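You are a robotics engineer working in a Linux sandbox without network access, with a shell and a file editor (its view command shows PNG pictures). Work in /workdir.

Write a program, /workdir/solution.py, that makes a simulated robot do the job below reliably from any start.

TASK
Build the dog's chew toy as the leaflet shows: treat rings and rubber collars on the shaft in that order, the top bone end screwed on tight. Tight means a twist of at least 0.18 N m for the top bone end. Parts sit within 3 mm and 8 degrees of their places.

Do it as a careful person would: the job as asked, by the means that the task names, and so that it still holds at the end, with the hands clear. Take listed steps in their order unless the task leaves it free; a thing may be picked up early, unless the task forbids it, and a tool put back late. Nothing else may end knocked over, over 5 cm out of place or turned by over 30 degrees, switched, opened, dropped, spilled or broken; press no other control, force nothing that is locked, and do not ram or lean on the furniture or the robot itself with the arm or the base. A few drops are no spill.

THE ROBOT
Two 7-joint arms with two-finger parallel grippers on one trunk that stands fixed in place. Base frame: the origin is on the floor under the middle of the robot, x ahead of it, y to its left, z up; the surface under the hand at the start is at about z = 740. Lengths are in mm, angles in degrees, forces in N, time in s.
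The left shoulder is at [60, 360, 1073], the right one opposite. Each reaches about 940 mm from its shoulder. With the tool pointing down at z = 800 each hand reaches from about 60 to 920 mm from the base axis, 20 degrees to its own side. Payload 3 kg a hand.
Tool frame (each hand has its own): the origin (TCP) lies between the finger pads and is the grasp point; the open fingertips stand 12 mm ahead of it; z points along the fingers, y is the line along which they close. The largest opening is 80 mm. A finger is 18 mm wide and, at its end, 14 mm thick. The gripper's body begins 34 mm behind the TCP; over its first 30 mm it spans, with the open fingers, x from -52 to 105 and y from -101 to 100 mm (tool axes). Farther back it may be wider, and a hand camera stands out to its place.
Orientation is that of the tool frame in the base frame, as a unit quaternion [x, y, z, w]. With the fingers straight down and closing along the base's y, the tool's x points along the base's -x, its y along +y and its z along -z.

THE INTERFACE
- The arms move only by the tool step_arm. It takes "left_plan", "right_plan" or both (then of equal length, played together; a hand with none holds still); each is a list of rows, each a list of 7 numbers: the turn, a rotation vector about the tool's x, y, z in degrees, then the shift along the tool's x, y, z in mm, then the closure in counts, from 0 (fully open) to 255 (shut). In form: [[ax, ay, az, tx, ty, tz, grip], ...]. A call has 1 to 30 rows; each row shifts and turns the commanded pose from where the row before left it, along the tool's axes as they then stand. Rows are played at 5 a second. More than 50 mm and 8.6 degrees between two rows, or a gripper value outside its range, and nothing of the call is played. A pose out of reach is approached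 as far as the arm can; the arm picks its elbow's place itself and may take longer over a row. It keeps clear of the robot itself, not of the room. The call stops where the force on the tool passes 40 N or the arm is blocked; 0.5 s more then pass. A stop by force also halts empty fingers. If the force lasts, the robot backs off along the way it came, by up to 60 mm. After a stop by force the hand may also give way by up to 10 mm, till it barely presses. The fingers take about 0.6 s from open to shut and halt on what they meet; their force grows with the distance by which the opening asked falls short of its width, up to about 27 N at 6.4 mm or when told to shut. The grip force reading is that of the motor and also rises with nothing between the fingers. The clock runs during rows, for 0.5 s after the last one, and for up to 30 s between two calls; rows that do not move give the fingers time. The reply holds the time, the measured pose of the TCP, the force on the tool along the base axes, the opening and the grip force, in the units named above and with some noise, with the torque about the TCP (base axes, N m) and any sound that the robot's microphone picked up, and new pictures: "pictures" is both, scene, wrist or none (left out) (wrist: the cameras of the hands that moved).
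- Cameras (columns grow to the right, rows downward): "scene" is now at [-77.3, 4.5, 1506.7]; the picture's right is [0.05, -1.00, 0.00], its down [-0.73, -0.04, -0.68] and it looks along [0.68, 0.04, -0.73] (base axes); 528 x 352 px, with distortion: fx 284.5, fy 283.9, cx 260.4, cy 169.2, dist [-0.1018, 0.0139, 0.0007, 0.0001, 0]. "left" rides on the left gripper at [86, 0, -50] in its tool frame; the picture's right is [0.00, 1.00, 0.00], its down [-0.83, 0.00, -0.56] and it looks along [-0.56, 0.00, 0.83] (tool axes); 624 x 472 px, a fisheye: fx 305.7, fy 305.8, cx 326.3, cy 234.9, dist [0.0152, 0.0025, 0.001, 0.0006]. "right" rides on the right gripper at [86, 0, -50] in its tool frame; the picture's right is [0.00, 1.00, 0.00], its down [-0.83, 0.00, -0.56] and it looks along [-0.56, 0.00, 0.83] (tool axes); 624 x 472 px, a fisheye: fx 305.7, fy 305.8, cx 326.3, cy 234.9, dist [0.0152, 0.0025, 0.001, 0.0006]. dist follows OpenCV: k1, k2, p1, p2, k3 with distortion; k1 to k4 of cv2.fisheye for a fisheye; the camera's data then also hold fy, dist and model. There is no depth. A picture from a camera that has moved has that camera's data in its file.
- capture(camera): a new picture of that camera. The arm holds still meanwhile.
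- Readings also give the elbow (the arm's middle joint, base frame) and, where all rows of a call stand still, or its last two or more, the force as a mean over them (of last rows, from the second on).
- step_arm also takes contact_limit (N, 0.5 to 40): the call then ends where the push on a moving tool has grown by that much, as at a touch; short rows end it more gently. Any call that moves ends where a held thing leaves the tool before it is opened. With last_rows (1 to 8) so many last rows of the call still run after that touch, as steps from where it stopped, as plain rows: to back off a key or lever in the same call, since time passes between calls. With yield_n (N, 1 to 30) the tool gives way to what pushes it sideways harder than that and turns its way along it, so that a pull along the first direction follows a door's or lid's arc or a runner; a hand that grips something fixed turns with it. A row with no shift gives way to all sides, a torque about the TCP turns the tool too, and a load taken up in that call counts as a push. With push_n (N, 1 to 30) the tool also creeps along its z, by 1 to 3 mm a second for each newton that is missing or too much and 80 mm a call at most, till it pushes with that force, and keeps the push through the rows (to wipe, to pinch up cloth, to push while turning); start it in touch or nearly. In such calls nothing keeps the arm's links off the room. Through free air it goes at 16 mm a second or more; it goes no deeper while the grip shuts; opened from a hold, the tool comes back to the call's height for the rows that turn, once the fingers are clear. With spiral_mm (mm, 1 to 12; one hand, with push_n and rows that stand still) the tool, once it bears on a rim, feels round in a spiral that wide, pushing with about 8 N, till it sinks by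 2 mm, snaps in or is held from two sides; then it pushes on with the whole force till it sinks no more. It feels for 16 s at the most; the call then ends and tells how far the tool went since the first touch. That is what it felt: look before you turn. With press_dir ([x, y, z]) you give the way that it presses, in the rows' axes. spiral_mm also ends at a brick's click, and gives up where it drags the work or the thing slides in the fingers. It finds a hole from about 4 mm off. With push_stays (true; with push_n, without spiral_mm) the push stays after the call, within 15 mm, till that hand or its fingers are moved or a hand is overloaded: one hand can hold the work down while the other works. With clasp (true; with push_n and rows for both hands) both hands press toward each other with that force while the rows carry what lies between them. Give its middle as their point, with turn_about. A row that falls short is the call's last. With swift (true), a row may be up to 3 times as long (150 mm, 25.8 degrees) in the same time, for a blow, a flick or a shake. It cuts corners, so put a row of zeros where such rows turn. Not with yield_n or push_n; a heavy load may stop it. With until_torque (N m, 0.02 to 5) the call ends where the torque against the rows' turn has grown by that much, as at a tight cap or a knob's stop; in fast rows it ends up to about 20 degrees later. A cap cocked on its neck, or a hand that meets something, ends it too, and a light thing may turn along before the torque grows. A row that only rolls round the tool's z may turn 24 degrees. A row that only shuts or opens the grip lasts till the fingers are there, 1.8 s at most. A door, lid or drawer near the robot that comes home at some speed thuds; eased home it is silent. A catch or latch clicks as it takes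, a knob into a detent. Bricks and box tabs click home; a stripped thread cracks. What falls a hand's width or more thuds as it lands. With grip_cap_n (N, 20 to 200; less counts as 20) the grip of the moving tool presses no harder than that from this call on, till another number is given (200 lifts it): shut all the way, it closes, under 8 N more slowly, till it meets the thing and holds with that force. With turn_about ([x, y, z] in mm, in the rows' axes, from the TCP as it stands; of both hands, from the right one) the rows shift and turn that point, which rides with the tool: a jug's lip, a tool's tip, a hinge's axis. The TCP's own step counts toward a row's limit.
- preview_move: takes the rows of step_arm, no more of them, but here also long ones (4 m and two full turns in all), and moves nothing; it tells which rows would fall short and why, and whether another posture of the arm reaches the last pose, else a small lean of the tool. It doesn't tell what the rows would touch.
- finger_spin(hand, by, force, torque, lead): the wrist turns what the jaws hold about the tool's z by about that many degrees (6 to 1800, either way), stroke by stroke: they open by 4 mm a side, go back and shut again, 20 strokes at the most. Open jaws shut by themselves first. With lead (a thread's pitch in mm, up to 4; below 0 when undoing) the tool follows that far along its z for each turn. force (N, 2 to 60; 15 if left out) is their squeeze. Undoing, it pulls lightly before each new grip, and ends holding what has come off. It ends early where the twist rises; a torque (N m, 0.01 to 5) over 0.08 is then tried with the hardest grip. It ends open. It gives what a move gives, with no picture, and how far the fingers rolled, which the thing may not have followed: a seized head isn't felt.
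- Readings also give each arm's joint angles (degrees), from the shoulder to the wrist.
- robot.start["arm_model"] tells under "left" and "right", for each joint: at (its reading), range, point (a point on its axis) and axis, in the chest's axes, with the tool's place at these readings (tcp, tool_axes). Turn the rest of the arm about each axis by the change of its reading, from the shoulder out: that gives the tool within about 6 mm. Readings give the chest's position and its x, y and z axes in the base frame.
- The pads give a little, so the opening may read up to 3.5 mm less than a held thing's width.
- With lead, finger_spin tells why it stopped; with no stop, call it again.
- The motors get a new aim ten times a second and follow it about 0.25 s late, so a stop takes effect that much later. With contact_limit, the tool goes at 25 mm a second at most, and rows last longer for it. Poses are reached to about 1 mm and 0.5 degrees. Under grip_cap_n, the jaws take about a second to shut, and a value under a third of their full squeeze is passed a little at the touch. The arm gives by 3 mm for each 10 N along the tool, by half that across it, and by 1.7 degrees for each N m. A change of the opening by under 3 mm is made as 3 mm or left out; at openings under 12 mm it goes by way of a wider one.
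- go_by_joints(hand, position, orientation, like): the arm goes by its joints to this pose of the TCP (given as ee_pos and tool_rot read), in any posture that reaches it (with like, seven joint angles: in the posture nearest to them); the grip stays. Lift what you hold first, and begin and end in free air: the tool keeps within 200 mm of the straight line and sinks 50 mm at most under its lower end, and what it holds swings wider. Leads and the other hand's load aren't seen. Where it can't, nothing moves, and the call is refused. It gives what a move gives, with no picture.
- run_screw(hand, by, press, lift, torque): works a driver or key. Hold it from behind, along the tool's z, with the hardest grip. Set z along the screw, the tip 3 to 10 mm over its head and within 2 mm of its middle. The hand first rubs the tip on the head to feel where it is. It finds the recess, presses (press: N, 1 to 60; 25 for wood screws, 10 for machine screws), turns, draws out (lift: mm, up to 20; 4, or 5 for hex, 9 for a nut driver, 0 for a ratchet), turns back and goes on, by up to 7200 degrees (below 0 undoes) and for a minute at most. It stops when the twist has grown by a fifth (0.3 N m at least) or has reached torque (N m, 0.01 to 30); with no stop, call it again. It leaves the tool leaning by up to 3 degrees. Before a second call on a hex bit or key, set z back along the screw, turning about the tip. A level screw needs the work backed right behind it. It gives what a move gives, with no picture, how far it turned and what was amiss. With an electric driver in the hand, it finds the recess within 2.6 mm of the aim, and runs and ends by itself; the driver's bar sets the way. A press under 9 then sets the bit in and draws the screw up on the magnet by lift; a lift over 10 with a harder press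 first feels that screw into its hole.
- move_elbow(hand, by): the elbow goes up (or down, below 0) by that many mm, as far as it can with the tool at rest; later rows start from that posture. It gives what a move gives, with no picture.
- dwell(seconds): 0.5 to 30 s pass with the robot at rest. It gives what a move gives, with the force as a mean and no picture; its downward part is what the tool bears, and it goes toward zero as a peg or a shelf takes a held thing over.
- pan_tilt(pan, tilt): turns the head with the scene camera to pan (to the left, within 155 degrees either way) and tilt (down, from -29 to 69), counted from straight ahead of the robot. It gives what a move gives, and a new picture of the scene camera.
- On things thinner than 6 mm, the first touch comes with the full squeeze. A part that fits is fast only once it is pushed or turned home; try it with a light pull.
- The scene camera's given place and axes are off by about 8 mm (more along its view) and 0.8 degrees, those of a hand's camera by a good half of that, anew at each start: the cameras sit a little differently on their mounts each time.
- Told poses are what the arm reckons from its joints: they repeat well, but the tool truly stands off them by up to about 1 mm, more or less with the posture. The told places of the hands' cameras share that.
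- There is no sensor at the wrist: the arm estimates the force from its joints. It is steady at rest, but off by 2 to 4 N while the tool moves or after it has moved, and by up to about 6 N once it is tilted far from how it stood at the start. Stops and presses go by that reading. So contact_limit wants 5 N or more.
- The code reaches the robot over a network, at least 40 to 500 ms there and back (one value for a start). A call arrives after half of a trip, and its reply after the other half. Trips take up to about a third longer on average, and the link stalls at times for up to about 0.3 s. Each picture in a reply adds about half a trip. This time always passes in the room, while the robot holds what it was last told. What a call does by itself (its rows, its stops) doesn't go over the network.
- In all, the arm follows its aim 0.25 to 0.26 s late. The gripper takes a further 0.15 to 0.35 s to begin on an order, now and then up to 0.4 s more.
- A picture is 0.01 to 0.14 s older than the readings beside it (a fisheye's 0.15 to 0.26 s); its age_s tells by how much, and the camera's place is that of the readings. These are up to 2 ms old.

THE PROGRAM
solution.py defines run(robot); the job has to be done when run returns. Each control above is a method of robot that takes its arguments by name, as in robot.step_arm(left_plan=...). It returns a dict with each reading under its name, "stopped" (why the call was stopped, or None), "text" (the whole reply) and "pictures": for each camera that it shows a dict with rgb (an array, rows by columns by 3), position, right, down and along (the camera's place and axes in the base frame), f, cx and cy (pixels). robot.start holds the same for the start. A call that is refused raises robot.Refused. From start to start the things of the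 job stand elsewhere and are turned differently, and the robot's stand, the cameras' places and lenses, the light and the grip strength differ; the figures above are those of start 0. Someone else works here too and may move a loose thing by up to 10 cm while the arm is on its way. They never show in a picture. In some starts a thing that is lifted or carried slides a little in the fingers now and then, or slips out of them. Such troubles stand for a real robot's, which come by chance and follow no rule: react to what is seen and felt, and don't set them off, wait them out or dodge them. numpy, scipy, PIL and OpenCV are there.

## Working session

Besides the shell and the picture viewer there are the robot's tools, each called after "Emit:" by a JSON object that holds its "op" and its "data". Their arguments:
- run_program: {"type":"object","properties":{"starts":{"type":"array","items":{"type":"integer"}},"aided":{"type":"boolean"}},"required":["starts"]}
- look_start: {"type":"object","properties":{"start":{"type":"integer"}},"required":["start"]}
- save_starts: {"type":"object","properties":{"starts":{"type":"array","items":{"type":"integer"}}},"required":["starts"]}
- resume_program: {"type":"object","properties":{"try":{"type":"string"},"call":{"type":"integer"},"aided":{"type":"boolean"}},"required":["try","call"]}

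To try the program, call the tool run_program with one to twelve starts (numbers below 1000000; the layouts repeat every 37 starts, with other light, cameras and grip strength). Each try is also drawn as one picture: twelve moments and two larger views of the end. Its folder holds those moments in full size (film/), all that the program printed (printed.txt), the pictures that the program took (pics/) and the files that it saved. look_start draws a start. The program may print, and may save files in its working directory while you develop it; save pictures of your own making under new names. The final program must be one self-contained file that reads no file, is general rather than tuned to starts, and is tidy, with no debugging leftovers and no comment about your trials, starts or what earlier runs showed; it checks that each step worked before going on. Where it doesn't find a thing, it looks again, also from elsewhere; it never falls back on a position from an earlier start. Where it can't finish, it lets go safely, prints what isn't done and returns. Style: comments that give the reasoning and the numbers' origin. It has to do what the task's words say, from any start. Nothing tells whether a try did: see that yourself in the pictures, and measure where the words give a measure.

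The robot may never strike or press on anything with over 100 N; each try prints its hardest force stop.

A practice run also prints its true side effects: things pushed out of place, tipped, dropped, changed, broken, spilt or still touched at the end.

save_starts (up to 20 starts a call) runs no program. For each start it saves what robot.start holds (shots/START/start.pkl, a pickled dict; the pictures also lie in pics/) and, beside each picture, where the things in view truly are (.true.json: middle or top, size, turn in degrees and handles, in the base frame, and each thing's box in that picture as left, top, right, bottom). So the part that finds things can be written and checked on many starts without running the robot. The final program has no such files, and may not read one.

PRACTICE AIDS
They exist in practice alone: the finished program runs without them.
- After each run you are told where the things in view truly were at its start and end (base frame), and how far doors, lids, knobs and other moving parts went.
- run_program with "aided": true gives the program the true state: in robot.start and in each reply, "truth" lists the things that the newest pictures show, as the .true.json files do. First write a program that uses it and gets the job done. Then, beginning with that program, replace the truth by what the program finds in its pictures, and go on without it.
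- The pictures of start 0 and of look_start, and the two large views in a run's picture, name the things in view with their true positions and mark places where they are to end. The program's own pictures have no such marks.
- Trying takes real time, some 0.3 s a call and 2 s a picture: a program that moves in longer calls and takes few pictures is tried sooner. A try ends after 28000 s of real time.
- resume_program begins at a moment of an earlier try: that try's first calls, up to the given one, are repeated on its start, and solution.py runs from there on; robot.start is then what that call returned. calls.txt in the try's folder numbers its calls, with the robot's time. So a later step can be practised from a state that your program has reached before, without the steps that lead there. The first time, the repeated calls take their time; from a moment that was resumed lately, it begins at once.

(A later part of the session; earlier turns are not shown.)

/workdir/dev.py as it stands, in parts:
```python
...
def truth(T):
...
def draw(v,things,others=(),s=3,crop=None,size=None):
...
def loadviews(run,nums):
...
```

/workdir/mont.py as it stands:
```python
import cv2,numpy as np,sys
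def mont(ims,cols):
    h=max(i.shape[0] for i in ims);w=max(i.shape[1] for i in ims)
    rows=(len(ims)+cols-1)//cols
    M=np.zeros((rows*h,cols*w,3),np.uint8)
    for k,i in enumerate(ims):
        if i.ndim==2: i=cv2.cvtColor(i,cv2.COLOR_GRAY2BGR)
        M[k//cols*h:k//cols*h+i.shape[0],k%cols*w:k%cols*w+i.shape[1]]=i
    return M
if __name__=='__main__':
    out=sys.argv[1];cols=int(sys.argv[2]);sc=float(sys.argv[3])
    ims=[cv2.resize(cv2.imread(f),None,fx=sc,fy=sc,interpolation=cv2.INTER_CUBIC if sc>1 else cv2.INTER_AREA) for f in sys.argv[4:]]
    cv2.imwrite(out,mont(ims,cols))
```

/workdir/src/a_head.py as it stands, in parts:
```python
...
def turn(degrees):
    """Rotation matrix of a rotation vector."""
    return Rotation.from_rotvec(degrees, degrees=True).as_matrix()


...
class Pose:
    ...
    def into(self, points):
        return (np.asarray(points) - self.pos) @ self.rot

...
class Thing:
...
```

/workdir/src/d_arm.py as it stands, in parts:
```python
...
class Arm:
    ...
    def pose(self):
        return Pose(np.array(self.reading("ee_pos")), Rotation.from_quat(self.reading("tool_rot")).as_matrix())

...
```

```bash
cd /workdir && cat src/f_job.py
```

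```text
# ---------------------------------------------------------------- the job

EASY = 72               # a grip that costs more is cramped enough to move the toy out of its way
NUDGES = (0, 0, 1.3, -1.3, 2.4, -2.4)   # further goes at the tip, along the line of sight, where aim is worst
STARTING_ANGLE = 31.0   # the top is tight this far past four turns, so the two ends then line up
# Twists as read. The reading is off by up to 0.2 N m, so the least leaves the 0.18 that is asked for.
TWIST_AIM, TWIST_LEAST = 0.7, 0.42
PATIENCE = 6            # setbacks in a row after which the job is given up


class Job:
    def __init__(self, robot):
        self.link = Link(robot)
        self.arms = [Arm(self.link, name) for name in ("right", "left")]
        self.board = self.shaft = None
        self.place = None       # where the shaft stood at first
        self.loose = []
        self.count = 0          # rings and collars on their seats
        self.top = None         # the top bone end, once it is on the shaft
        self.tight = False
        self.done = False

    @property
    def stack(self):
        return stack_on(self.shaft, self.count)

    def other(self, arm):
        return self.arms[arm is self.arms[0]]

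    def around(self, thing, shaft=None):
        """Everything on the table but this thing."""
        shaft = shaft or self.shaft
        toy = [shaft, *stack_on(shaft, self.count)] if thing.key != "shaft" else []
        return [t for t in self.loose if t is not thing] + toy

    def takers(self, shaft=None):
        """The arms that can work over the shaft."""
        return [arm for arm in self.arms if station(arm, shaft or self.shaft, self.board)]

    def bring(self, arm, pose):
        self.other(arm).park()
        arm.travel(pose)

    # ------------------------------------------------------------ looking

    def survey(self, attempt):
        """Pictures of the board from three sides with each hand; later attempts stand elsewhere."""
        views = []
        dx, dy, dz = ((0, 0, 0), (-70, 60, 60), (30, -50, 30))[attempt]
        for arm in self.arms:
            for x, y, yaw, lean in ((690, 110, 60, 0), (680, 270, -90, 0), (600, 200, 0, 8)):
                self.bring(arm, tool_pose([x + dx, (y + dy) * arm.side, 1005 + dz], yaw * arm.side, lean))
                views.append(arm.look())
        return views

    def locate(self, views):
        """Finds the shaft, what is on it, and the parts still lying about. True if that is all."""
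        shaft = find_shaft(self.count, views, self.board, self.shaft)
        if not shaft:
            return False
        self.shaft, self.loose = shaft, []
        held = [arm.load.key for arm in self.arms if arm.load]
        part = find_on_shaft(shaft, self.count, views)
        while self.count < len(ORDER) and part and is_seated(part, shaft, self.count):
            self.count += 1
            part = find_on_shaft(shaft, self.count, views)
        if self.count == len(ORDER):
            self.top = part
        elif part:
            self.loose.append(part)
        wanted = [*ORDER, "top"][self.count + bool(part):]
        plans = plan_views(views, BOARD + 12)
        complete = True
        for key in dict.fromkeys(wanted):
            number = wanted.count(key) - held.count(key)
            found = find_loose(key, number, views, plans, self.board, [shaft, *self.stack, *self.loose])
            self.loose += found
            complete &= len(found) == number
        return complete

    def look_around(self):
        last = self.shaft
        for attempt in range(3):
            views = self.survey(attempt)
            if self.board is None:
                self.calibrate(views)
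            if self.board is not None and self.locate(views):
                return
        if self.shaft is last:
            raise Setback("the shaft is not to be seen standing on its board")

    def calibrate(self, views):
        """Corrects the cameras' mounts so that all pictures agree on where the parts lie."""
        board = find_board(views)
        if board is None:
            return
        mounts = [arm.mount for arm in self.arms]
        align_cameras(views, mounts)
        self.board = find_board(views) or board
        self.locate(views)
        things = [t for t in (self.shaft, *self.loose) if t and t.flat]
        if things:
            fit(things, views, LYING, self.loose, (4, 3, 2.5, 2.5, 2.5), mounts)

    def confirm(self, thing, view, others):
        """Corrects a thing's pose from close by. Returns how far it was off."""
        for reaches in ((6, 4, 3, 2.5, 2.5), (24, 16, *COARSE)):
            seen = Thing(thing.key, thing.pose)
            if fit([seen], [view], LYING if thing.flat else TILTED / 3, others, reaches)[0] > 0.55:
                off, thing.pose = np.linalg.norm(seen.pose.pos - thing.pose.pos), seen.pose
                return off
        raise Setback(f"the {thing.kind.name} is not where it was")

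    def confirm_hold(self, arm, view):
        """Corrects the load's pose in the hand, in which it may have slid."""
        tries = []
        for slack, reaches in (([0.7] * 3 + [2] * 3, (6, 4, 3, 2.5, 2.5)), ([5] * 3 + [12] * 3, (30, 20, 14, *COARSE))):
            seen = Thing(arm.load.key, arm.carried)
            tries.append((fit([seen], [view], slack, (), reaches)[0], seen.pose))
        # The close search is the more exact; the wide one counts where it is clearly better.
        quality, pose = tries[int(tries[1][0] > tries[0][0] + 0.08)]
        if quality < 0.4:
            arm.hold_known = False
            raise Setback(f"the {arm.load.kind.name} does not sit right in the hand")
        arm.load.pose, arm.hold = pose, view.tool.inverse() @ pose

    # ------------------------------------------------------------ picking up and setting down

    def choose(self, thing, shaft, limit=150):
        """The cheapest way to get at a thing with the shaft standing so, as (cost, arm, grip), or None."""
        takers, options = self.takers(shaft), []
        for arm in self.arms if takers else ():
            found = best_grip(arm, thing, self.around(thing, shaft), self.board, limit, presses=True)
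            if found:
                cost, grip = found
                handover = arm not in takers and not grip.cost
                options.append((cost + 30 * handover + 0.002 * abs(thing.pose.pos[1] - arm.shoulder[1]), arm, grip))
        return min(options, key=lambda option: option[0], default=None)

    def approach(self, arm, thing, grip):
        """Goes over a thing and has two close looks at it, which have to agree, as someone may be
        moving it. False if the arm cannot take this grip."""
        self.other(arm).park()
        if not arm.can_travel(thing.pose @ grip.pose):
            arm.refused.add((thing, grip))
            return False
        arm.opening = grip.gap or 50
        others = self.around(thing) + self.stack
        arm.travel((thing.pose @ grip.pose).shifted(70 * UP))
        self.confirm(thing, arm.look(), others)
        arm.go((thing.pose @ grip.pose).shifted(30 * UP))
        if self.confirm(thing, arm.look(), others) > 4:
            raise Setback(f"the {thing.kind.name} has moved")
        return True

    def take(self, arm, thing, grip):
        tool = thing.pose @ grip.pose
        if arm.feel_to(tool.shifted(10 * UP), limit=7):
            raise Setback(f"the fingers met something on the way down to the {thing.kind.name}")
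        arm.sink_to(tool)
        arm.grasp(thing.kind)
        # The jaws bring the thing to their middle, and turn a bone end square to them.
        hold = arm.pose.inverse() @ thing.pose
        middle = hold.out((thing.height - 5) * UP)
        if thing.key == "top":
            hold = hold.turned(-wrap(hold.yaw, 180) * UP, middle)
        arm.load, arm.hold, arm.hold_known = thing, hold.shifted([0, -middle[1], 0]), True
        if not arm.holds() or arm.gap > thing.kind.width + 3:
            arm.release()
            raise Setback(f"the fingers missed the {thing.kind.name}")
        self.loose = [t for t in self.loose if t is not thing]

    def set_aside(self, arm):
        """Lays the load on the board, where an arm that reaches the shaft can take it squarely."""
        thing = arm.load
        grip = Grip(arm.hold.inverse(), thing.kind.width + 16, 0)
        spot = free_spot(arm, thing, grip, self.takers() or self.arms, self.around(thing), self.board)
        if spot is None:
            raise Setback(f"there is no room to set the {thing.kind.name} down")
        self.bring(arm, (spot @ grip.pose).shifted(25 * UP))
        arm.set_down(BOARD)
        thing.flat = True
        self.loose.append(thing)

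    def drag(self, arm, thing, grip):
        """Draws a part that no grip gets at over the board: rubber pads hold better than slate."""
        goal = drag_goal(arm, thing, grip, self.arms, self.around(thing), self.board)
        if goal is None:
            arm.refused.add((thing, grip))
            return
        tool = thing.pose @ grip.pose
        arm.set_fingers(0)
        arm.go(tool.shifted(8 * UP))
        arm.feel_to(tool.shifted(-2 * UP), step=1.2, limit=5)
        start = arm.pose
        arm.play(arm.path(start, start.shifted(goal.pose.pos - thing.pose.pos), 6), push_n=5,
                 press_dir=(-UP @ start.rot).tolist())
        thing.pose = thing.pose.shifted((arm.pose.pos - start.pos) * [1, 1, 0])
        arm.go(arm.pose.shifted(45 * UP))

    def carry_toy(self, arm, goal, height):
        """Moves the toy slowly and just clear of the board, so that it stays upright if it slips.
        The load's underside is this high over the toy's."""
        lift = (height + 5) * UP
        arm.go(arm.placing(arm.carried.at_height(BOARD).pos + lift), tolerance=1.5, step=5)
        arm.go(arm.placing(goal.pos + lift, goal.yaw - self.shaft.pose.yaw), tolerance=1.5, step=8)
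        self.shaft.pose = goal

    def move_toy(self, thing, cost):
        """Takes the shaft by its tip to where it is not in the way of a thing that now costs this
        much to get at. False if that is no help."""
        others = [t for t in self.loose if t is not thing]
        unhindered = [best_grip(arm, thing, others, self.board, presses=True) for arm in self.arms]
        limit = max(min((found[0] for found in unhindered if found), default=cost) + 8, 45)
        if limit > cost - 8:
            return False
        for arm in sorted(self.arms, key=lambda arm: abs(arm.shoulder[1] - self.shaft.pose.pos[1])):
            found = best_grip(arm, self.shaft, self.loose, self.board)
            goal = found and next((moved for moved in slides(arm, self.shaft, found[1], self.loose, self.board)
                                   if self.choose(thing, moved, limit)), None)
            if goal and self.approach(arm, self.shaft, found[1]):
                self.take(arm, self.shaft, found[1])
                self.carry_toy(arm, goal.pose.at_height(BOARD), 0)
                arm.set_down(BOARD)
                return True
        return False

    def fetch(self, key):
        """Returns an arm that reaches the shaft and holds such a part squarely. A part that has to
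        be taken at a lean, or by the other arm, is first put where that can be done."""
        for _ in range(12):
            for arm in self.arms:
                if arm.load:
                    if arm.load.key == key and arm.hold_known and arm.hold.tilt < 8 and arm in self.takers():
                        return arm
                    self.set_aside(arm)
            things = [t for t in self.loose if t.key == key]
            if not things:
                raise Setback(f"no {KINDS[key].name} is to be seen")
            # Of two alike, the one nearer the shaft goes first: the stack will grow beside it.
            thing = min(things, key=lambda t: np.hypot(*(t.pose.pos - self.shaft.pose.pos)[:2]))
            cost, arm, grip = self.choose(thing, self.shaft) or (np.inf, None, None)
            if cost > EASY and self.move_toy(thing, cost):
                continue
            if not arm:
                break
            if self.approach(arm, thing, grip):
                (self.take if grip.gap else self.drag)(arm, thing, grip)
        raise Setback(f"no hand gets at the {KINDS[key].name}")

    # ------------------------------------------------------------ rings and collars

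    def over_shaft(self, arm):
        over = station(arm, self.shaft, self.board)
        if over is None:
            raise Setback("the shaft is out of reach")
        return over

    def aim(self, arm, over, nudge):
        """Looks at the load and the shaft in one picture, so that the camera's errors cancel.
        Returns the point on the tip to aim for."""
        self.bring(arm, over)
        view = arm.look()
        self.confirm_hold(arm, view)
        self.confirm(self.shaft, view, [*self.stack, arm.load])
        return self.shaft.pose.out(TIP * UP) + nudge * over.rot[:, 0]

    def thread(self, arm):
        """Puts the ring or collar in the hand on the shaft."""
        name = arm.load.kind.name
        for nudge in NUDGES:
            over = self.over_shaft(arm)
            tip = self.aim(arm, over, nudge)
            arm.sink_to(arm.placing(tip + 4 * UP))
            if not arm.feel_to(arm.placing(tip - 5 * UP), step=1.5, limit=5):
                break
        else:
            raise Setback(f"the {name} does not go over the tip")
        # Down to its seat, or till the palm, 34 mm behind the TCP, is 5 mm from the tip.
        grown = stack_on(self.shaft, self.count + 1)
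        low = arm.placing(grown[-1].pose.pos + 2 * UP)
        arm.feel_to(low.at_height(max(low.pos[2], tip[2] - 29)), step=3, limit=6)
        arm.release()
        arm.go(arm.pose.at_height(over.pos[2]), step=20)
        view = arm.look()
        self.confirm(self.shaft, view, grown)
        part = find_on_shaft(self.shaft, self.count, [view])
        if not (part and is_seated(part, self.shaft, self.count)):
            raise Setback(f"the {name} is not on its seat")
        self.count += 1
        print(f"the {name} is on the shaft")

    # ------------------------------------------------------------ the top bone end

    @property
    def top_height(self):
        return self.top.pose.pos[2] - self.shaft.pose.pos[2]

    def start_thread(self, arm, nudge):
        """Sets the top on the tip and turns it as far as the wrist goes."""
        # From 65 mm higher the camera sees the tip past the near lobe.
        over = tool_pose(self.over_shaft(arm).pos + 65 * UP, self.shaft.pose.yaw + STARTING_ANGLE)
        tip = self.aim(arm, arm.wound(over, -35), nudge)
        yaw_by = wrap(self.shaft.pose.yaw + STARTING_ANGLE - arm.carried.yaw, 180)
        arm.sink_to(arm.placing(tip + 4 * UP, yaw_by))
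        arm.feel_to(arm.placing(tip - 4 * UP), step=1.2, limit=5)
        self.top = arm.load
        self.top.pose = arm.carried
        arm.play([arm.pose] * 3, push_n=6)
        arm.twist(arm.winding(arm.pose) + 140, push_n=6)

    def base_under_top(self, view, z):
        """The shaft under the top with its underside at z, however it is turned, and the fit's quality."""
        tries = []
        for yaw in self.shaft.pose.yaw - np.arange(0, 180, 15):
            shaft = Thing("shaft", upright([*self.top.pose.pos[:2], z], yaw))
            others = [*stack_on(shaft, self.count), self.top]
            tries.append((fit([shaft], [view], LYING / [4, 4, 1, 1, 1, 1], others, (8, 5, 3, 2.5))[0], shaft))
            if tries[-1][0] > 0.8:
                break
        return max(tries, key=lambda t: t[0])

    def is_fast(self, arm):
        """A light pull on the top: if its thread has taken, the toy comes up and is set down again."""
        rest, floor = arm.carried.pos[2], self.shaft.pose.pos[2]
        arm.go(arm.pose.shifted(15 * UP), tolerance=1.5, step=8)
        self.top.pose = arm.carried
        view = arm.look()
        if self.base_under_top(view, floor)[0] > self.base_under_top(view, floor + arm.carried.pos[2] - rest)[0]:
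            self.top = None
            return False
        arm.set_down(rest)
        return True

    def see_toy(self, arm):
        """Looks at the top on the shaft from the hand just over it."""
        view = arm.look()
        if fit([self.top], [view], [3, 3, 1, 0.5, 0.5, 8], self.stack, (16, *COARSE))[0] < 0.5:
            raise Setback("the top is not where it was")
        quality, shaft = self.base_under_top(view, self.shaft.pose.pos[2])
        if quality < 0.5:
            raise Setback("the lower bone end does not stand under the top")
        self.shaft = shaft

    def grip_top(self, arm):
        """Takes the top on the shaft by its waist, with the wrist wound back."""
        top, grip = self.top, grips("top")[0]
        arm.opening = 60
        over = arm.wound(upright(top.pose.pos, top.pose.yaw) @ grip.pose, -35).shifted(42 * UP)
        self.bring(arm, over)
        self.see_toy(arm)
        top.pose = upright(top.pose.pos, over.yaw + wrap(top.pose.yaw - over.yaw, 180))
        self.take(arm, top, grip)

    def screw(self, arm):
        """Stroke by stroke, pressing lightly, till the top is home and takes the shaft along."""
        self.grip_top(arm)
        for _ in range(16):
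            # Half a turn of the lower end would not show, so the last strokes are shorter.
            near, yaw = self.top_height < SEAT + 2.5, self.shaft.pose.yaw
            arm.twist(min(130 if near else 180, arm.winding(arm.pose) + 145), push_n=6)
            self.top.pose = arm.carried
            arm.release()
            self.grip_top(arm)
            if abs(wrap(self.shaft.pose.yaw - yaw, 180)) > 15 and self.top_height < SEAT + 2:
                return
        raise Setback("the top does not come home")

    def tighten(self, arm):
        """The board's friction holds less than the twist asked for, and no hand fits on the lower
        end while it stands. So the toy is raised, and the other hand pinches a lobe from aside."""
        helper = self.other(arm)
        spot = upright([self.board.pos[0] - 60, 0, BOARD], -90 * helper.side)     # both arms reach it
        hand = tool_pose(spot.pos, arm.pose.yaw + spot.yaw - self.shaft.pose.yaw)
        self.carry_toy(arm, upright(spot.pos, spot.yaw + arm.wound(hand, -60).yaw - hand.yaw), SEAT)

        # Leaning by 60 degrees the helper's palm clears the rings; its camera then hangs 57 mm low.
        pinch, raised = tool_pose([-28, 0, 13], 0, 60), spot.shifted(61 * UP)
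        helper.opening = 62
        helper.travel(raised @ pinch @ upright([0, 0, -70]))
        arm.go(arm.placing(raised.out(SEAT * UP)), step=15)
        self.top.pose = arm.carried
        shaft = Thing("shaft", raised)
        others = [*stack_on(shaft, self.count), self.top]
        if fit([shaft], [helper.look(), arm.look()], [5, 5, 3, 2, 2, 8], others, (20, 14, *COARSE))[0] < 0.5:
            raise Setback("the toy does not hang where it should")
        tool = shaft.pose @ pinch
        helper.go(tool @ upright([0, 0, -40]))
        helper.feel_to(tool, step=5, limit=7)
        helper.set_fingers(0)
        if abs(helper.gap - 39) > 4:
            raise Setback("the fingers missed the lower bone end")

        # The first 20 degrees or so only take up the play in the two grips.
        twists = [0.0, 0.0]
        while len(twists) < 18 and np.mean(twists[-2:]) < TWIST_AIM:
            arm.twist(3)
            twists.append(arm.reading("moment")[2])
        self.tight = np.mean(sorted(twists)[-3:]) > TWIST_LEAST
        print(f"the top was turned with up to {max(twists):.2f} N m")
        self.withdraw(helper)

    def withdraw(self, helper):
        """Opens the pinching hand and draws it back along its fingers."""
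        helper.set_fingers(62)
        helper.go(helper.pose @ upright([0, 0, -70]), step=20)

    def screw_on(self):
        if self.top:
            arm = next(iter(self.takers()), None)
            if arm is None:
                raise Setback("the toy is out of reach")
            self.grip_top(arm)
        else:
            arm = self.fetch("top")
        nudges = list(NUDGES)
        while not (self.top and self.is_fast(arm)):
            if not nudges:
                raise Setback("the top's thread does not take")
            self.start_thread(arm, nudges.pop(0))
        self.screw(arm)
        self.tighten(arm)
        self.put_back(arm)

    def put_back(self, arm):
        """Stands the toy where the shaft stood at first, and sees that it stays so."""
        arm.go(arm.placing(self.shaft.pose.out((SEAT + 5) * UP)), tolerance=1.5, step=15)
        self.other(arm).park()
        arm.set_down(BOARD + SEAT)
        self.see_toy(arm)
        self.grip_top(arm)
        hand = tool_pose(self.place.pos, arm.pose.yaw + self.place.yaw - self.shaft.pose.yaw)
        yaw_by = arm.wound(hand, np.clip(arm.winding(arm.pose) - 90, -140, -40)).yaw - hand.yaw
        if arm.reaches(tool_pose(self.place.out((SEAT + 65) * UP), hand.yaw + yaw_by)):
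            self.carry_toy(arm, upright(self.place.pos, self.place.yaw + yaw_by), SEAT)
        arm.set_down(BOARD + SEAT)
        self.see_toy(arm)

    # ------------------------------------------------------------ all of it

    def stand_back(self):
        """After a setback: the pinching hand withdraws, and a hand that has the toy stands it down."""
        for arm in self.arms:
            if arm.pose.tilt > 50:
                self.withdraw(arm)
        for arm in self.arms:
            if arm.load and arm.load is self.shaft:
                arm.set_down(BOARD)
            elif arm.load and arm.load is self.top:
                arm.set_down(min(arm.carried.pos[2], self.shaft.pose.pos[2] + SEAT))

    def step(self):
        if self.count < len(ORDER):
            self.thread(self.fetch(ORDER[self.count]))
        elif not (self.top and self.tight):
            self.screw_on()
        else:
            self.done = is_seated(self.top, self.shaft, self.count)
            self.tight = self.done

    def build(self):
        setbacks, sure = 0, False
        while not self.done and setbacks < PATIENCE:
            try:
                if not sure:
                    self.stand_back()
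                    self.look_around()
                    self.place = self.place or self.shaft.pose.at_height(BOARD)
                    sure = True
                count = self.count
                self.step()
                setbacks = 0 if self.count > count else setbacks + (not self.tight)
            except (Setback, self.link.robot.Refused) as setback:
                print(setback)
                setbacks, sure = setbacks + 1, False

    def leave(self):
        """Puts down whatever is still held and takes the hands away."""
        for arm in self.arms:
            for action in (self.stand_back, lambda: arm.load and self.set_aside(arm), arm.park):
                try:
                    action()
                except (Setback, self.link.robot.Refused) as setback:
                    print(setback)

    def report(self):
        if self.done:
            return "done: the chew toy is built and its top is tight"
        left = [f"put the {KINDS[key].name} on" for key in ORDER[self.count:]]
        left += ["stand the toy upright" if self.tight else "screw the top bone end on tight"]
        return "not done: " + ", ".join(left)


def run(robot):
    job = Job(robot)
    job.build()
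    job.leave()
    print(job.report())
```

```bash
cd /workdir && cat src/z_dbg.py dev.py build.sh ev.sh drops.py; ls; ls runs 2>/dev/null | tail -30
```

```text
# ================================================================ DEV ONLY
import sys as _sys, resource as _res, pickle as _pickle, functools as _ft, time as _time, traceback as _tb
np.set_printoptions(precision=1, suppress=True, linewidth=200)
_NAMES={'bone shaft':'shaft','top bone end':'top','rawhide ring':'rawhide','sweet potato ring':'potato',**{c+' rubber collar':c for c in('blue','green','purple','red')}}
_S={'depth':0,'job':None,'truth':None,'n':0,'calls':0}
_LOG=open('log.txt','w',buffering=1)
def _log(*a):
    j=_S['job']; t=j.link.readings['clock'] if j and hasattr(j,'link') else 0
    print(f"{t:6.1f} c{_S['calls']:<4d}"+'  '*_S['depth'],*a,file=_LOG)
def _fmt(x):
    if isinstance(x,Arm): return x.name
    if isinstance(x,Thing): return f'{x.key}@{_fmt(x.pose)}'
    if isinstance(x,Pose): return f'{x.pos} y{x.yaw:.1f} t{x.tilt:.1f}'
    if isinstance(x,Grip): return f'grip(c{x.cost} gap{x.gap} {_fmt(x.pose)})'
    if isinstance(x,View): return f'v{x.n}'
    if isinstance(x,(list,tuple)): return '['+', '.join(map(_fmt,x))+']' if len(x)<4 else f'[{len(x)}]'
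    if isinstance(x,float): return f'{x:.2f}'
    return str(x)
def _true(thing):
    T=[t for t in _S['truth'] or [] if _NAMES.get(t['name'])==thing.key]
    if not T: return ''
    c=thing.pose.out(thing.height/2*UP); t=min(T,key=lambda t:np.linalg.norm(c-t['centre']))
    return f"err{c-t['centre']}"+(f" yaw{wrap(thing.pose.yaw-t['yaw'],180):.1f}" if thing.key in('top','shaft') else '')+(f" truetilt{t['tilt']}" if t['tilt'] else '')
def _wrap(cls,name,after=None):
    f=getattr(cls,name)
    @_ft.wraps(f)
    def g(self,*a,**k):
        if cls is Job: _S['job']=self
        _log((self.name+'.' if cls is Arm else '')+name,*map(_fmt,a),*(f'{q}={_fmt(v)}' for q,v in k.items()))
        _S['depth']+=1; t0=_time.process_time()
        try:
            r=f(self,*a,**k)
            if r is not None or after: _log('->',_fmt(r) if r is not None else '',after(self,*a) if after else '',f'cpu{_time.process_time()-t0:.0f}' if _time.process_time()-t0>2 else '')
            return r
        except Setback as e:
            _log('!!',e); raise
        finally: _S['depth']-=1
    setattr(cls,name,g)
def _state(arm): return f"{_fmt(arm.pose)} F{arm.reading('contact_force')} M{arm.reading('moment')} gap{arm.gap} gf{arm.reading('grip_force')} q7 {arm.reading('joint angles')[6]} w{arm.winding(arm.pose):.0f}"
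_after={'locate':lambda j,*a:f'count {j.count} '+''.join(f'\n{"":20}{_fmt(t)} {_true(t)}' for t in [j.shaft,j.top,*j.loose] if t),
        'calibrate':lambda j,*a:_fmt(j.board)+''.join(f' {m.name} {m.mount.shift} {m.mount.twist.round(2).tolist()} {m.mount.white.round(2).tolist() if m.mount.white is not None else None}' for m in j.arms),
        'confirm':lambda j,t,*a:_fmt(t)+' '+_true(t),
        'confirm_hold':lambda j,arm,*a:_fmt(arm.hold)+' '+_true(arm.load),
        'see_toy':lambda j,*a:_fmt(j.shaft)+' '+_true(j.shaft)+' top '+_fmt(j.top)+' '+_true(j.top)+f' rel {wrap(j.top.pose.yaw-j.shaft.pose.yaw,180):.0f}',
        'take':lambda j,arm,*a:_state(arm)}
for _n,_f in list(vars(Job).items()):
    if callable(_f) and _n not in('__init__','other','around','takers','bring','choose','build','step','over_shaft','report'): _wrap(Job,_n,_after.get(_n))
for _n in ('feel_to','sink_to','set_fingers','twist','set_down'): _wrap(Arm,_n,lambda a,*x:_state(a))
for _n in ('travel',): _wrap(Arm,_n)
_fit=fit
def fit(things,views,*a,**k):
    q=_fit(things,views,*a,**k)
    if len(views)<3 and (q.max()>0.4 or _sys._getframe(1).f_code.co_name not in('base_under_top','find_on_shaft')): _log('fit',_fmt(things),_fmt(views),q.round(2).tolist())
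    return q
_View_init=View.__init__
def _vi(self,picture,tool,gap,mount):
    _View_init(self,picture,tool,gap,mount); self.n=_S['n']=_S['n']+1
    cv2.imwrite(f'v{self.n:03d}.png',np.asarray(picture['rgb'])[...,::-1])
    _pickle.dump(dict(pic={k:v for k,v in picture.items() if k!='rgb'},tool=(tool.pos,tool.rot),gap=gap,mount=vars(mount),truth=_S['truth'],arm=_S.get('cam')),open(f'v{self.n:03d}.pkl','wb'))
View.__init__=_vi
class _Robot:
    def __init__(s,r): s._r=r; s.start=r.start; s.Refused=r.Refused; _S['truth']=r.start.get('truth')
    def __getattr__(s,n):
        f=getattr(s._r,n)
        def g(**k):
            r=f(**k); _S['calls']+=1
            if n=='capture': _S['truth']=r.get('truth'); _S['cam']=k['camera']
            if r.get('stopped'): _log('STOP',r['stopped'][:200])
            for l in r['text'].split('\n'):
                if l.startswith(('sound','heard')) or 'thud' in l or 'click' in l or 'crack' in l: _log('TEXT',l[:200])
            return r
        return g
_run=run
class _Stop(Exception): pass
def run(robot):
    try: _run(_Robot(robot))
    except _Stop: print('dev stop')
    except Exception: _log(_tb.format_exc()); raise
    _log('END cpu',_time.process_time(),'MB',_res.getrusage(0).ru_maxrss//1024)
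_STOP_AT=None
if _STOP_AT:
    def _stop(self,*a): raise _Stop()
    setattr(Job,_STOP_AT,_stop)
import glob,json,cv2,numpy as np,sys
def src(): return ''.join(open(f).read() for f in sorted(glob.glob('/workdir/src/[a-y]_*.py')))
exec(compile(src(),'src','exec'),globals())
from mont import mont
np.set_printoptions(precision=2,suppress=True,linewidth=200)
NAMES={'bone shaft':'shaft','top bone end':'top','rawhide ring':'rawhide','sweet potato ring':'potato',**{c+' rubber collar':c for c in('blue','green','purple','red')}}
a_=np.radians(34.2); MA=np.array([[0,1,0],[-np.cos(a_),0,-np.sin(a_)],[-np.sin(a_),0,np.cos(a_)]]).T
def oldview(f,mount,gap=80):
    d=json.load(open(f[:-4]+'.json')); d['rgb']=cv2.imread(f)[...,::-1].copy()
    R=np.array([d['right'],d['down'],d['along']]).T@MA.T
    v=View(d,Pose(np.array(d['position'])-R@mount.place,R),gap,mount); v.file=f; return v
def truth(T):
    out=[]
    for t in T:
        if t['name'] in NAMES:
            c=np.array(t['centre'],float); h=t['size'][2]
            R=turn([0,-t['tilt'],0])@turn([0,0,t['yaw']])
            p=c-R[:,2]*h/2
            if not t['tilt'] and abs(p[2]-752)<1.1: p[2]=752
            out.append(Thing(NAMES[t['name']],Pose(p,R)))
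    return out
def draw(v,things,others=(),s=3,crop=None,size=None):
    im=cv2.resize(np.clip(v.rgb[...,::-1]*1.2,0,255).astype(np.uint8),None,fx=s,fy=s,interpolation=cv2.INTER_CUBIC); A=[]
    for t in things:
        P,N=visible_outline(t,v,others or things)
        px=(v.pixels(P)+.5)*s-.5; A.append(px)
        for p in px: cv2.circle(im,(int(p[0]*16),int(p[1]*16)),14,(255,255,0),-1,cv2.LINE_AA,4)
    if crop:
        A=np.concatenate(A)
        if not len(A): return np.zeros((size,size,3),np.uint8)
        c=(A.min(0)+A.max(0))/2; r=np.ptp(A,axis=0).max()/2+crop*s
        im=cv2.getRectSubPix(im,(int(2*r),int(2*r)),tuple(c))
        if size: im=cv2.resize(im,(size,size),interpolation=cv2.INTER_AREA)
    return im

import pickle
def loadviews(run,nums):
    mounts={}; out=[]
    for n in nums:
        d=pickle.load(open(f'{run}/v{n:03d}.pkl','rb')); pic=d['pic']; pic['rgb']=cv2.imread(f'{run}/v{n:03d}.png')[...,::-1].copy()
        if d['arm'] not in mounts:
            late=[pickle.load(open(f,'rb')) for f in sorted(glob.glob(run+'/v*.pkl'))]
            m=Mount(None); vars(m).update([l for l in late if l['arm']==d['arm']][-1]['mount']); mounts[d['arm']]=m
        v=View(pic,Pose(*d['tool']),d['gap'],mounts[d['arm']]); v.truth=d['truth']; v.n=n; out.append(v)
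    return out
#!/bin/sh
cd /workdir
if [ "$1" = final ]; then cat src/[a-y]_*.py > solution.py; else cat src/[a-z]_*.py > solution.py; fi
python3 -m py_compile solution.py && wc -l solution.py
#!/bin/sh
# ev.sh run before after : context around setbacks
grep -v "left.travel\|right.travel" $1/log.txt | awk '{ if ($0 ~ /!!/) { m=$0; sub(/.*!!/,"",m); if (m==last) next; last=m } else last=""; print }' | grep -B${2:-12} -A${3:-0} '!!' | cut -c1-${4:-190}
import sys,re
from dev import *
for run in sys.argv[1:]:
    L=open(run+'/log.txt').read().split('\n'); last=None
    for i,l in enumerate(L):
        m=re.search(r' take \w+ (\w+)@\[([^]]*)\]',l)
        if m: last=(m[1],np.array(m[2].split(),float))
        if 'left the tool' in l and 'set_fingers' not in L[i-1]:
            vs=[int(x) for q in L[:i] for x in re.findall(r'\bv(\d+)',q)]; n=max(vs)
            T={}
            for k in range(n+1,n+7):
                try: d=pickle.load(open(f'{run}/v{k:03d}.pkl','rb'))
                except: break
                for t in d['truth'] or []:
                    if NAMES.get(t['name'])==last[0]: T[tuple(np.round(np.array(t['centre'])/8))]=(t['centre'],t['tilt'])
            print(run,l[:12],re.search('row \d+',l)[0],last,list(T.values()))
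__pycache__
build.sh
cam0.py
col.py
dev.py
drops.py
e1.py
e2.py
e3.py
e4.py
ev.sh
hold.py
lib0.py
mont.py
old
pics
runs
shots
show.sh
solution.py
src
start0
t1.py
t2.py
t3.py
t4.py
t5.py
t6.py
tab.py
tab2.py
tri.py
v
002_start1
004_start0
005_start0
006_start0
007_start0
008_start0
009_start0
010_start0
011_start0
012_start0
013_start0
014_start0
015_start6
016_start0
017_start0
018_start1
018_start2
018_start3
018_start4
019_start10
019_start11
019_start12
019_start13
019_start4
019_start5
019_start6
019_start7
019_start8
019_start9
```

```bash
cd /workdir && cat runs/019_start8/printed.txt; grep -n "v051" runs/019_start8/log.txt | head; awk 'NR>=1' runs/019_start8/log.txt | grep -n -B75 -A8 "fit.*v51\b" | cut -c1-210 | head -130
```

```text
the rawhide ring is on the shaft
the blue collar is no longer between the fingers
the blue collar is on the shaft
the sweet potato ring is on the shaft
the green collar is on the shaft
the sweet potato ring is no longer between the fingers
the sweet potato ring is on the shaft
the purple collar is on the shaft
the rawhide ring does not sit right in the hand
the rawhide ring is no longer between the fingers
the rawhide ring is not where it was
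the rawhide ring is not where it was
the rawhide ring is not where it was
the rawhide ring is not where it was
not done: put the rawhide ring on, put the red collar on, screw the top bone end on tight
381- 438.6 c221      -> False [683.  -35.8 857.1] y-22.4 t0.4 F[-0.1, -0.6, 1.1] M[0.12, 0.02, 0.05] gap48.2 gf23.1 q7 27.5 w55 
382- 438.6 c221    left.set_fingers 66.00
383- 440.9 c222      ->  [683.1 -35.8 857.2] y-22.4 t0.4 F[-0.4, -0.4, 1.4] M[0.12, 0.02, 0.05] gap66.2 gf0.1 q7 27.5 w55 
384- 443.1 c224    confirm shaft@[683.1 -36.4 752. ] y87.7 t0.0 v44 [5]
385- 443.1 c224      fit [shaft@[683.3 -36.6 752. ] y87.8 t0.0] [v44] [0.9]
386- 443.1 c224      -> 0.26 shaft@[683.3 -36.6 752. ] y87.8 t0.0 err[-0.7 -0.6 -0. ] yaw-0.2 
387- 443.1 c224    fit [potato@[683.7 -36.5 826.6] y87.8 t0.4] [v44] [0.7]
388- 443.1 c224  fetch purple
389- 443.1 c224    approach right purple@[ 577.9 -132.3  752. ] y-0.0 t0.0 grip(c0 gap56.0 [ 0.   0.  13.5] y20.0 t0.0)
390- 443.1 c224      left.travel [ 420.  500. 1030.] y-0.0 t0.0
391- 448.1 c226      right.travel [ 577.9 -132.3  835.5] y20.0 t0.0
392- 453.4 c229      confirm purple@[ 577.9 -132.3  752. ] y-0.0 t0.0 v45 [14]
393- 453.4 c229        fit [purple@[ 577.5 -132.3  752. ] y0.0 t0.0] [v45] [0.78]
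394- 453.4 c229        -> 0.45 purple@[ 577.5 -132.3  752. ] y0.0 t0.0 err[-0.5 -0.3  0.5] 
395- 455.4 c231      confirm purple@[ 577.5 -132.3  752. ] y0.0 t0.0 v46 [14]
396- 455.4 c231        fit [purple@[ 577.7 -132.5  752. ] y0.0 t0.0] [v46] [0.82]
397- 455.4 c231        -> 0.24 purple@[ 577.7 -132.5  752. ] y0.0 t0.0 err[-0.3 -0.5  0.5] 
398- 455.4 c231      -> True  
399- 455.4 c231    take right purple@[ 577.7 -132.5  752. ] y0.0 t0.0 grip(c0 gap56.0 [ 0.   0.  13.5] y20.0 t0.0)
400- 455.4 c231      right.feel_to [ 577.7 -132.5  775.5] y20.0 t0.0 limit=7
401- 458.2 c232        -> False [ 577.8 -132.7  776.3] y19.8 t0.2 F[-1.9, -0.1, 0.0] M[0.09, -0.27, 0.1] gap55.0 gf0.0 q7 34.8 w-49 
402- 458.2 c232      right.sink_to [ 577.7 -132.5  765.5] y20.0 t0.0
403- 463.3 c236        ->  [ 577.6 -132.8  765.7] y19.8 t0.2 F[-1.4, -0.2, 0.4] M[-0.1, -0.14, -0.04] gap55.0 gf0.2 q7 35.4 w-49 
404- 463.3 c236      right.set_fingers 45.00
405- 465.4 c237        ->  [ 577.7 -132.8  765.7] y19.8 t0.2 F[-1.3, 0.0, 0.4] M[-0.12, -0.12, -0.03] gap44.9 gf0.0 q7 35.4 w-49 
406- 465.4 c237      right.set_fingers 39.00
407- 467.5 c238        ->  [ 577.6 -132.8  765.7] y19.8 t0.2 F[-1.5, -0.1, 0.3] M[-0.1, -0.14, -0.05] gap40.5 gf3.5 q7 35.4 w-49 
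408- 467.5 c238      ->  [ 577.6 -132.8  765.7] y19.8 t0.2 F[-1.5, -0.1, 0.3] M[-0.1, -0.14, -0.05] gap40.5 gf3.5 q7 35.4 w-49 
409- 467.5 c238    -> right  
410- 467.5 c238  thread right
411- 467.5 c238    aim right [683.3 -36.6 946. ] y17.4 t0.0 0
412- 467.5 c238      right.travel [683.3 -36.6 946. ] y17.4 t0.0
413- 473.8 c242      confirm_hold right v47
414- 473.8 c242        fit [purple@[683.6 -36.6 931.5] y-2.3 t0.3] [v47] [0.88]
415- 473.8 c242        fit [purple@[684.8 -36.2 930.9] y-2.3 t0.8] [v47] [0.89]
416- 473.8 c242        ->  [-0.6  0.1 13.9] y19.8 t0.2 err[ 0.6  0.3 -0. ] 
417- 473.8 c242      confirm shaft@[683.3 -36.6 752. ] y87.8 t0.0 v47 [6]
418- 473.8 c242        fit [shaft@[682.9 -36.6 752. ] y87.7 t0.0] [v47] [0.85]
419- 473.8 c242        -> 0.44 shaft@[682.9 -36.6 752. ] y87.7 t0.0 err[-1.1 -0.6 -0. ] yaw-0.3 
420- 473.8 c242      -> [682.9 -36.5 886. ]  
421- 473.8 c242    right.sink_to [682.2 -36.8 903.8] y17.5 t0.2
422- 479.9 c246      ->  [682.5 -36.8 904.1] y17.4 t0.3 F[-2.0, -0.1, -0.2] M[-0.02, -0.18, 0.06] gap40.3 gf3.1 q7 30.0 w-55 
423- 479.9 c246    right.feel_to [682.2 -36.8 894.8] y17.4 t0.2 step=1.50 limit=5
424- 482.4 c247      -> False [682.5 -36.4 895.2] y17.4 t0.3 F[-2.1, 0.9, 0.5] M[-0.08, -0.25, 0.0] gap40.3 gf3.3 q7 30.2 w-55 
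425- 482.4 c247    right.feel_to [682.2 -36.8 857. ] y17.4 t0.2 step=3 limit=6
426- 486.1 c248      -> False [682.6 -37.  857.7] y17.9 t0.3 F[-2.5, -0.2, 0.8] M[-0.04, -0.32, 0.17] gap40.7 gf7.2 q7 30.5 w-54 
427- 486.1 c248    right.set_fingers 58.00
428- 488.3 c249      ->  [682.4 -36.7 857.5] y17.8 t0.3 F[-2.1, 1.0, 0.3] M[-0.12, -0.2, 0.1] gap57.9 gf0.0 q7 30.1 w-55 
429- 490.4 c251    confirm shaft@[682.9 -36.6 752. ] y87.7 t0.0 v48 [6]
430- 490.4 c251      fit [shaft@[683.  -36.5 752. ] y87.7 t0.0] [v48] [0.86]
431- 490.4 c251      -> 0.16 shaft@[683.  -36.5 752. ] y87.7 t0.0 err[-1.  -0.5 -0. ] yaw-0.3 
432- 490.4 c251    fit [purple@[682.9 -36.6 834.8] y87.7 t0.4] [v48] [0.64]
433- 490.4 c251  fetch rawhide
434- 490.4 c251    approach right rawhide@[ 810.2 -291.4  752. ] y0.0 t0.0 grip(c0 gap64.0 [ 0.   0.  13.5] y10.0 t0.0)
435- 490.4 c252      right.travel [ 810.2 -291.4  835.5] y10.0 t0.0
436- 495.9 c255      confirm rawhide@[ 810.2 -291.4  752. ] y0.0 t0.0 v49 [15]
437- 495.9 c255        fit [rawhide@[ 810.4 -291.4  752. ] y0.0 t0.0] [v49] [0.86]
438- 495.9 c255        -> 0.25 rawhide@[ 810.4 -291.4  752. ] y0.0 t0.0 err[-0.6 -0.4  0.5] 
439- 497.9 c257      confirm rawhide@[ 810.4 -291.4  752. ] y0.0 t0.0 v50 [15]
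440- 497.9 c257        fit [rawhide@[ 810.3 -291.2  752. ] y0.0 t0.0] [v50] [0.88]
441- 497.9 c257        -> 0.31 rawhide@[ 810.3 -291.2  752. ] y0.0 t0.0 err[-0.7 -0.2  0.5] 
442- 497.9 c257      -> True  
443- 497.9 c257    take right rawhide@[ 810.3 -291.2  752. ] y0.0 t0.0 grip(c0 gap64.0 [ 0.   0.  13.5] y10.0 t0.0)
444- 497.9 c257      right.feel_to [ 810.3 -291.2  775.5] y10.0 t0.0 limit=7
445- 500.8 c258        -> False [ 810.9 -291.2  775.2] y9.8 t0.3 F[-2.3, 0.9, 1.0] M[-0.15, -0.26, 0.07] gap63.8 gf0.1 q7 12.0 w-40 
446- 500.8 c258      right.sink_to [ 810.3 -291.2  765.5] y10.0 t0.0
447- 505.9 c262        ->  [ 810.6 -291.9  766. ] y10.3 t0.4 F[-1.8, -1.1, 1.4] M[0.12, -0.19, -0.05] gap63.8 gf0.1 q7 11.6 w-40 
448- 505.9 c262      right.set_fingers 0.00
449- 508.1 c263        ->  [ 810.4 -291.7  765.6] y10.3 t0.2 F[-1.6, -0.8, 1.1] M[0.01, -0.15, -0.01] gap48.0 gf23.0 q7 11.6 w-40 
450- 508.1 c263      ->  [ 810.4 -291.7  765.6] y10.3 t0.2 F[-1.6, -0.8, 1.1] M[0.01, -0.15, -0.01] gap48.0 gf23.0 q7 11.6 w-40 
451- 508.1 c263    -> right  
452- 508.1 c263  thread right
453- 508.1 c263    aim right [683.  -36.5 946. ] y17.4 t0.0 0
454- 508.1 c263      right.travel [683.  -36.5 946. ] y17.4 t0.0
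455- 515.6 c267      confirm_hold right v51
456: 515.6 c267        fit [rawhide@[682.7 -36.4 932. ] y7.1 t2.3] [v51] [0.07]
457: 515.6 c267        fit [rawhide@[695.9 -32.3 920.7] y7.2 t2.8] [v51] [0.36]
458- 515.6 c267        !! the rawhide ring does not sit right in the hand
459- 515.6 c267      !! the rawhide ring does not sit right in the hand
460- 515.6 c267    !! the rawhide ring does not sit right in the hand
461- 515.6 c267  stand_back
462- 515.6 c267  look_around
463- 515.6 c267    survey 0
464- 515.6 c267      right.travel [ 690. -110. 1005.] y-60.0 t0.0
465- 520.4 c269      right.travel [ 680. -270. 1005.] y90.0 t0.0
```

```bash
cd /workdir && cat > /tmp/a.py <<'E'
from dev import *
vs=loadviews('runs/019_start8',[47,51,52,53])
ims=[]
for v in vs:
    T=truth(v.truth)
    t=min(T,key=lambda t:np.linalg.norm(t.pose.pos-v.tool.pos))
    print(v.n,t.key,v.tool.into(t.pose.pos),t.pose.tilt,v.gap,[x for x in v.truth if np.linalg.norm(np.array(x['centre'])-v.tool.pos)<30])
    th=Thing(t.key,v.tool@Pose(np.array([0,0,13.5]),turn([0,180,0])))
    ims.append(draw(v,[th],s=3,crop=50,size=500))
cv2.imwrite('v/a.png',np.hstack(ims))
E
PYTHONPATH=. python3 /tmp/a.py; sed -n 465,475p runs/019_start8/log.txt; sed -n 255,275p runs/019_start8/calls.txt | cut -c1-200
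```

```text
 520.4 c269      right.travel [ 680. -270. 1005.] y90.0 t0.0
 529.0 c272      right.travel [ 600. -200. 1005.] y-0.0 t8.0
 534.7 c274      right.travel [ 420. -500. 1030.] y-0.0 t0.0
 534.7 c275        STOP stopped in row 10 (right hand): the held thing left the tool; the commanded pose is now the measured one
 534.7 c275        TEXT heard: thud
 538.0 c275        !! the rawhide ring is no longer between the fingers
 538.0 c275      !! the rawhide ring is no longer between the fingers
 538.0 c275    !! the rawhide ring is no longer between the fingers
 538.0 c275  stand_back
 538.0 c275  look_around
 538.0 c275    survey 0
255 496.2 s capture
256 497.9 s step_arm
257 498.2 s capture
258 500.8 s step_arm
259 502.1 s step_arm
260 503.3 s step_arm
261 504.6 s step_arm
262 505.9 s step_arm
263 508.1 s step_arm
264 510.9 s step_arm
265 514.3 s step_arm
266 515.6 s step_arm
267 516.0 s capture
268 520.4 s step_arm
269 520.8 s capture
270 527.9 s step_arm
271 529.0 s step_arm
272 529.3 s capture
273 534.7 s step_arm
274 535.1 s capture
275 538.0 s step_armTraceback (most recent call last):
  File "/tmp/a.py", line 1, in <module>
    from dev import *
  File "/workdir/dev.py", line 1, in <module>
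    import glob,json,cv2,numpy as np,sys
ModuleNotFoundError: No module named 'cv2'
```

View /workdir/v/a.png

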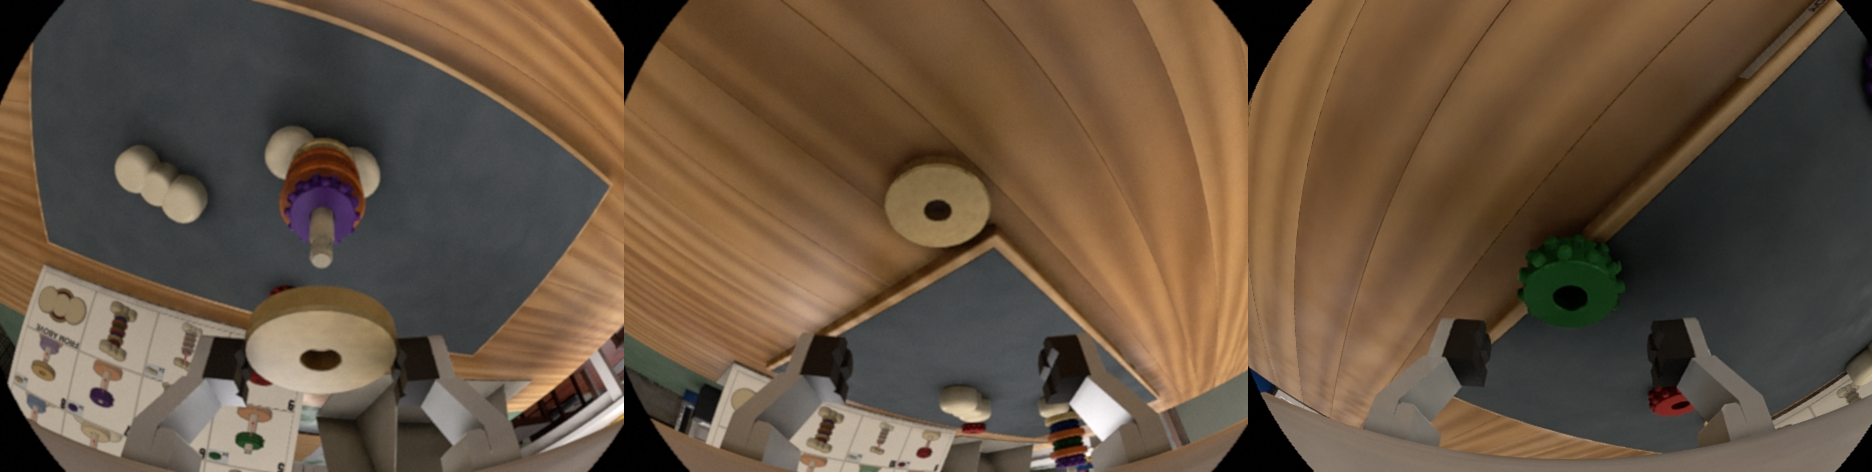

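```bash
cd /workdir && echo $PYTHONPATH && cp /tmp/a.py a_.py && python3 a_.py
```

```text
47 purple [ 0.09 -0.04 13.8 ] 1.2074182697257333e-06 40.3 [{'name': 'purple rubber collar', 'centre': [683.0, -37.0, 939.0], 'size': [42.0, 42.0, 15.0], 'yaw': -92.0, 'tilt': 0, 'foot_top_z': [931.0, 947.0]}]
51 rawhide [-0.2   0.23 17.9 ] 0.0 47.5 [{'name': 'rawhide ring', 'centre': [683.0, -36.0, 932.0], 'size': [50.0, 50.0, 9.0], 'yaw': -57.0, 'tilt': 0, 'foot_top_z': [928.0, 937.0]}]
52 rawhide [-0.34  0.38 17.6 ] 0.0 47.5 [{'name': 'rawhide ring', 'centre': [691.0, -110.0, 992.0], 'size': [50.0, 50.0, 9.0], 'yaw': -135.0, 'tilt': 0, 'foot_top_z': [987.0, 997.0]}]
53 rawhide [-0.82 -0.18 17.6 ] 0.0 47.5 [{'name': 'rawhide ring', 'centre': [680.0, -269.0, 992.0], 'size': [50.0, 50.0, 9.0], 'yaw': 15.0, 'tilt': 0, 'foot_top_z': [987.0, 997.0]}]
```

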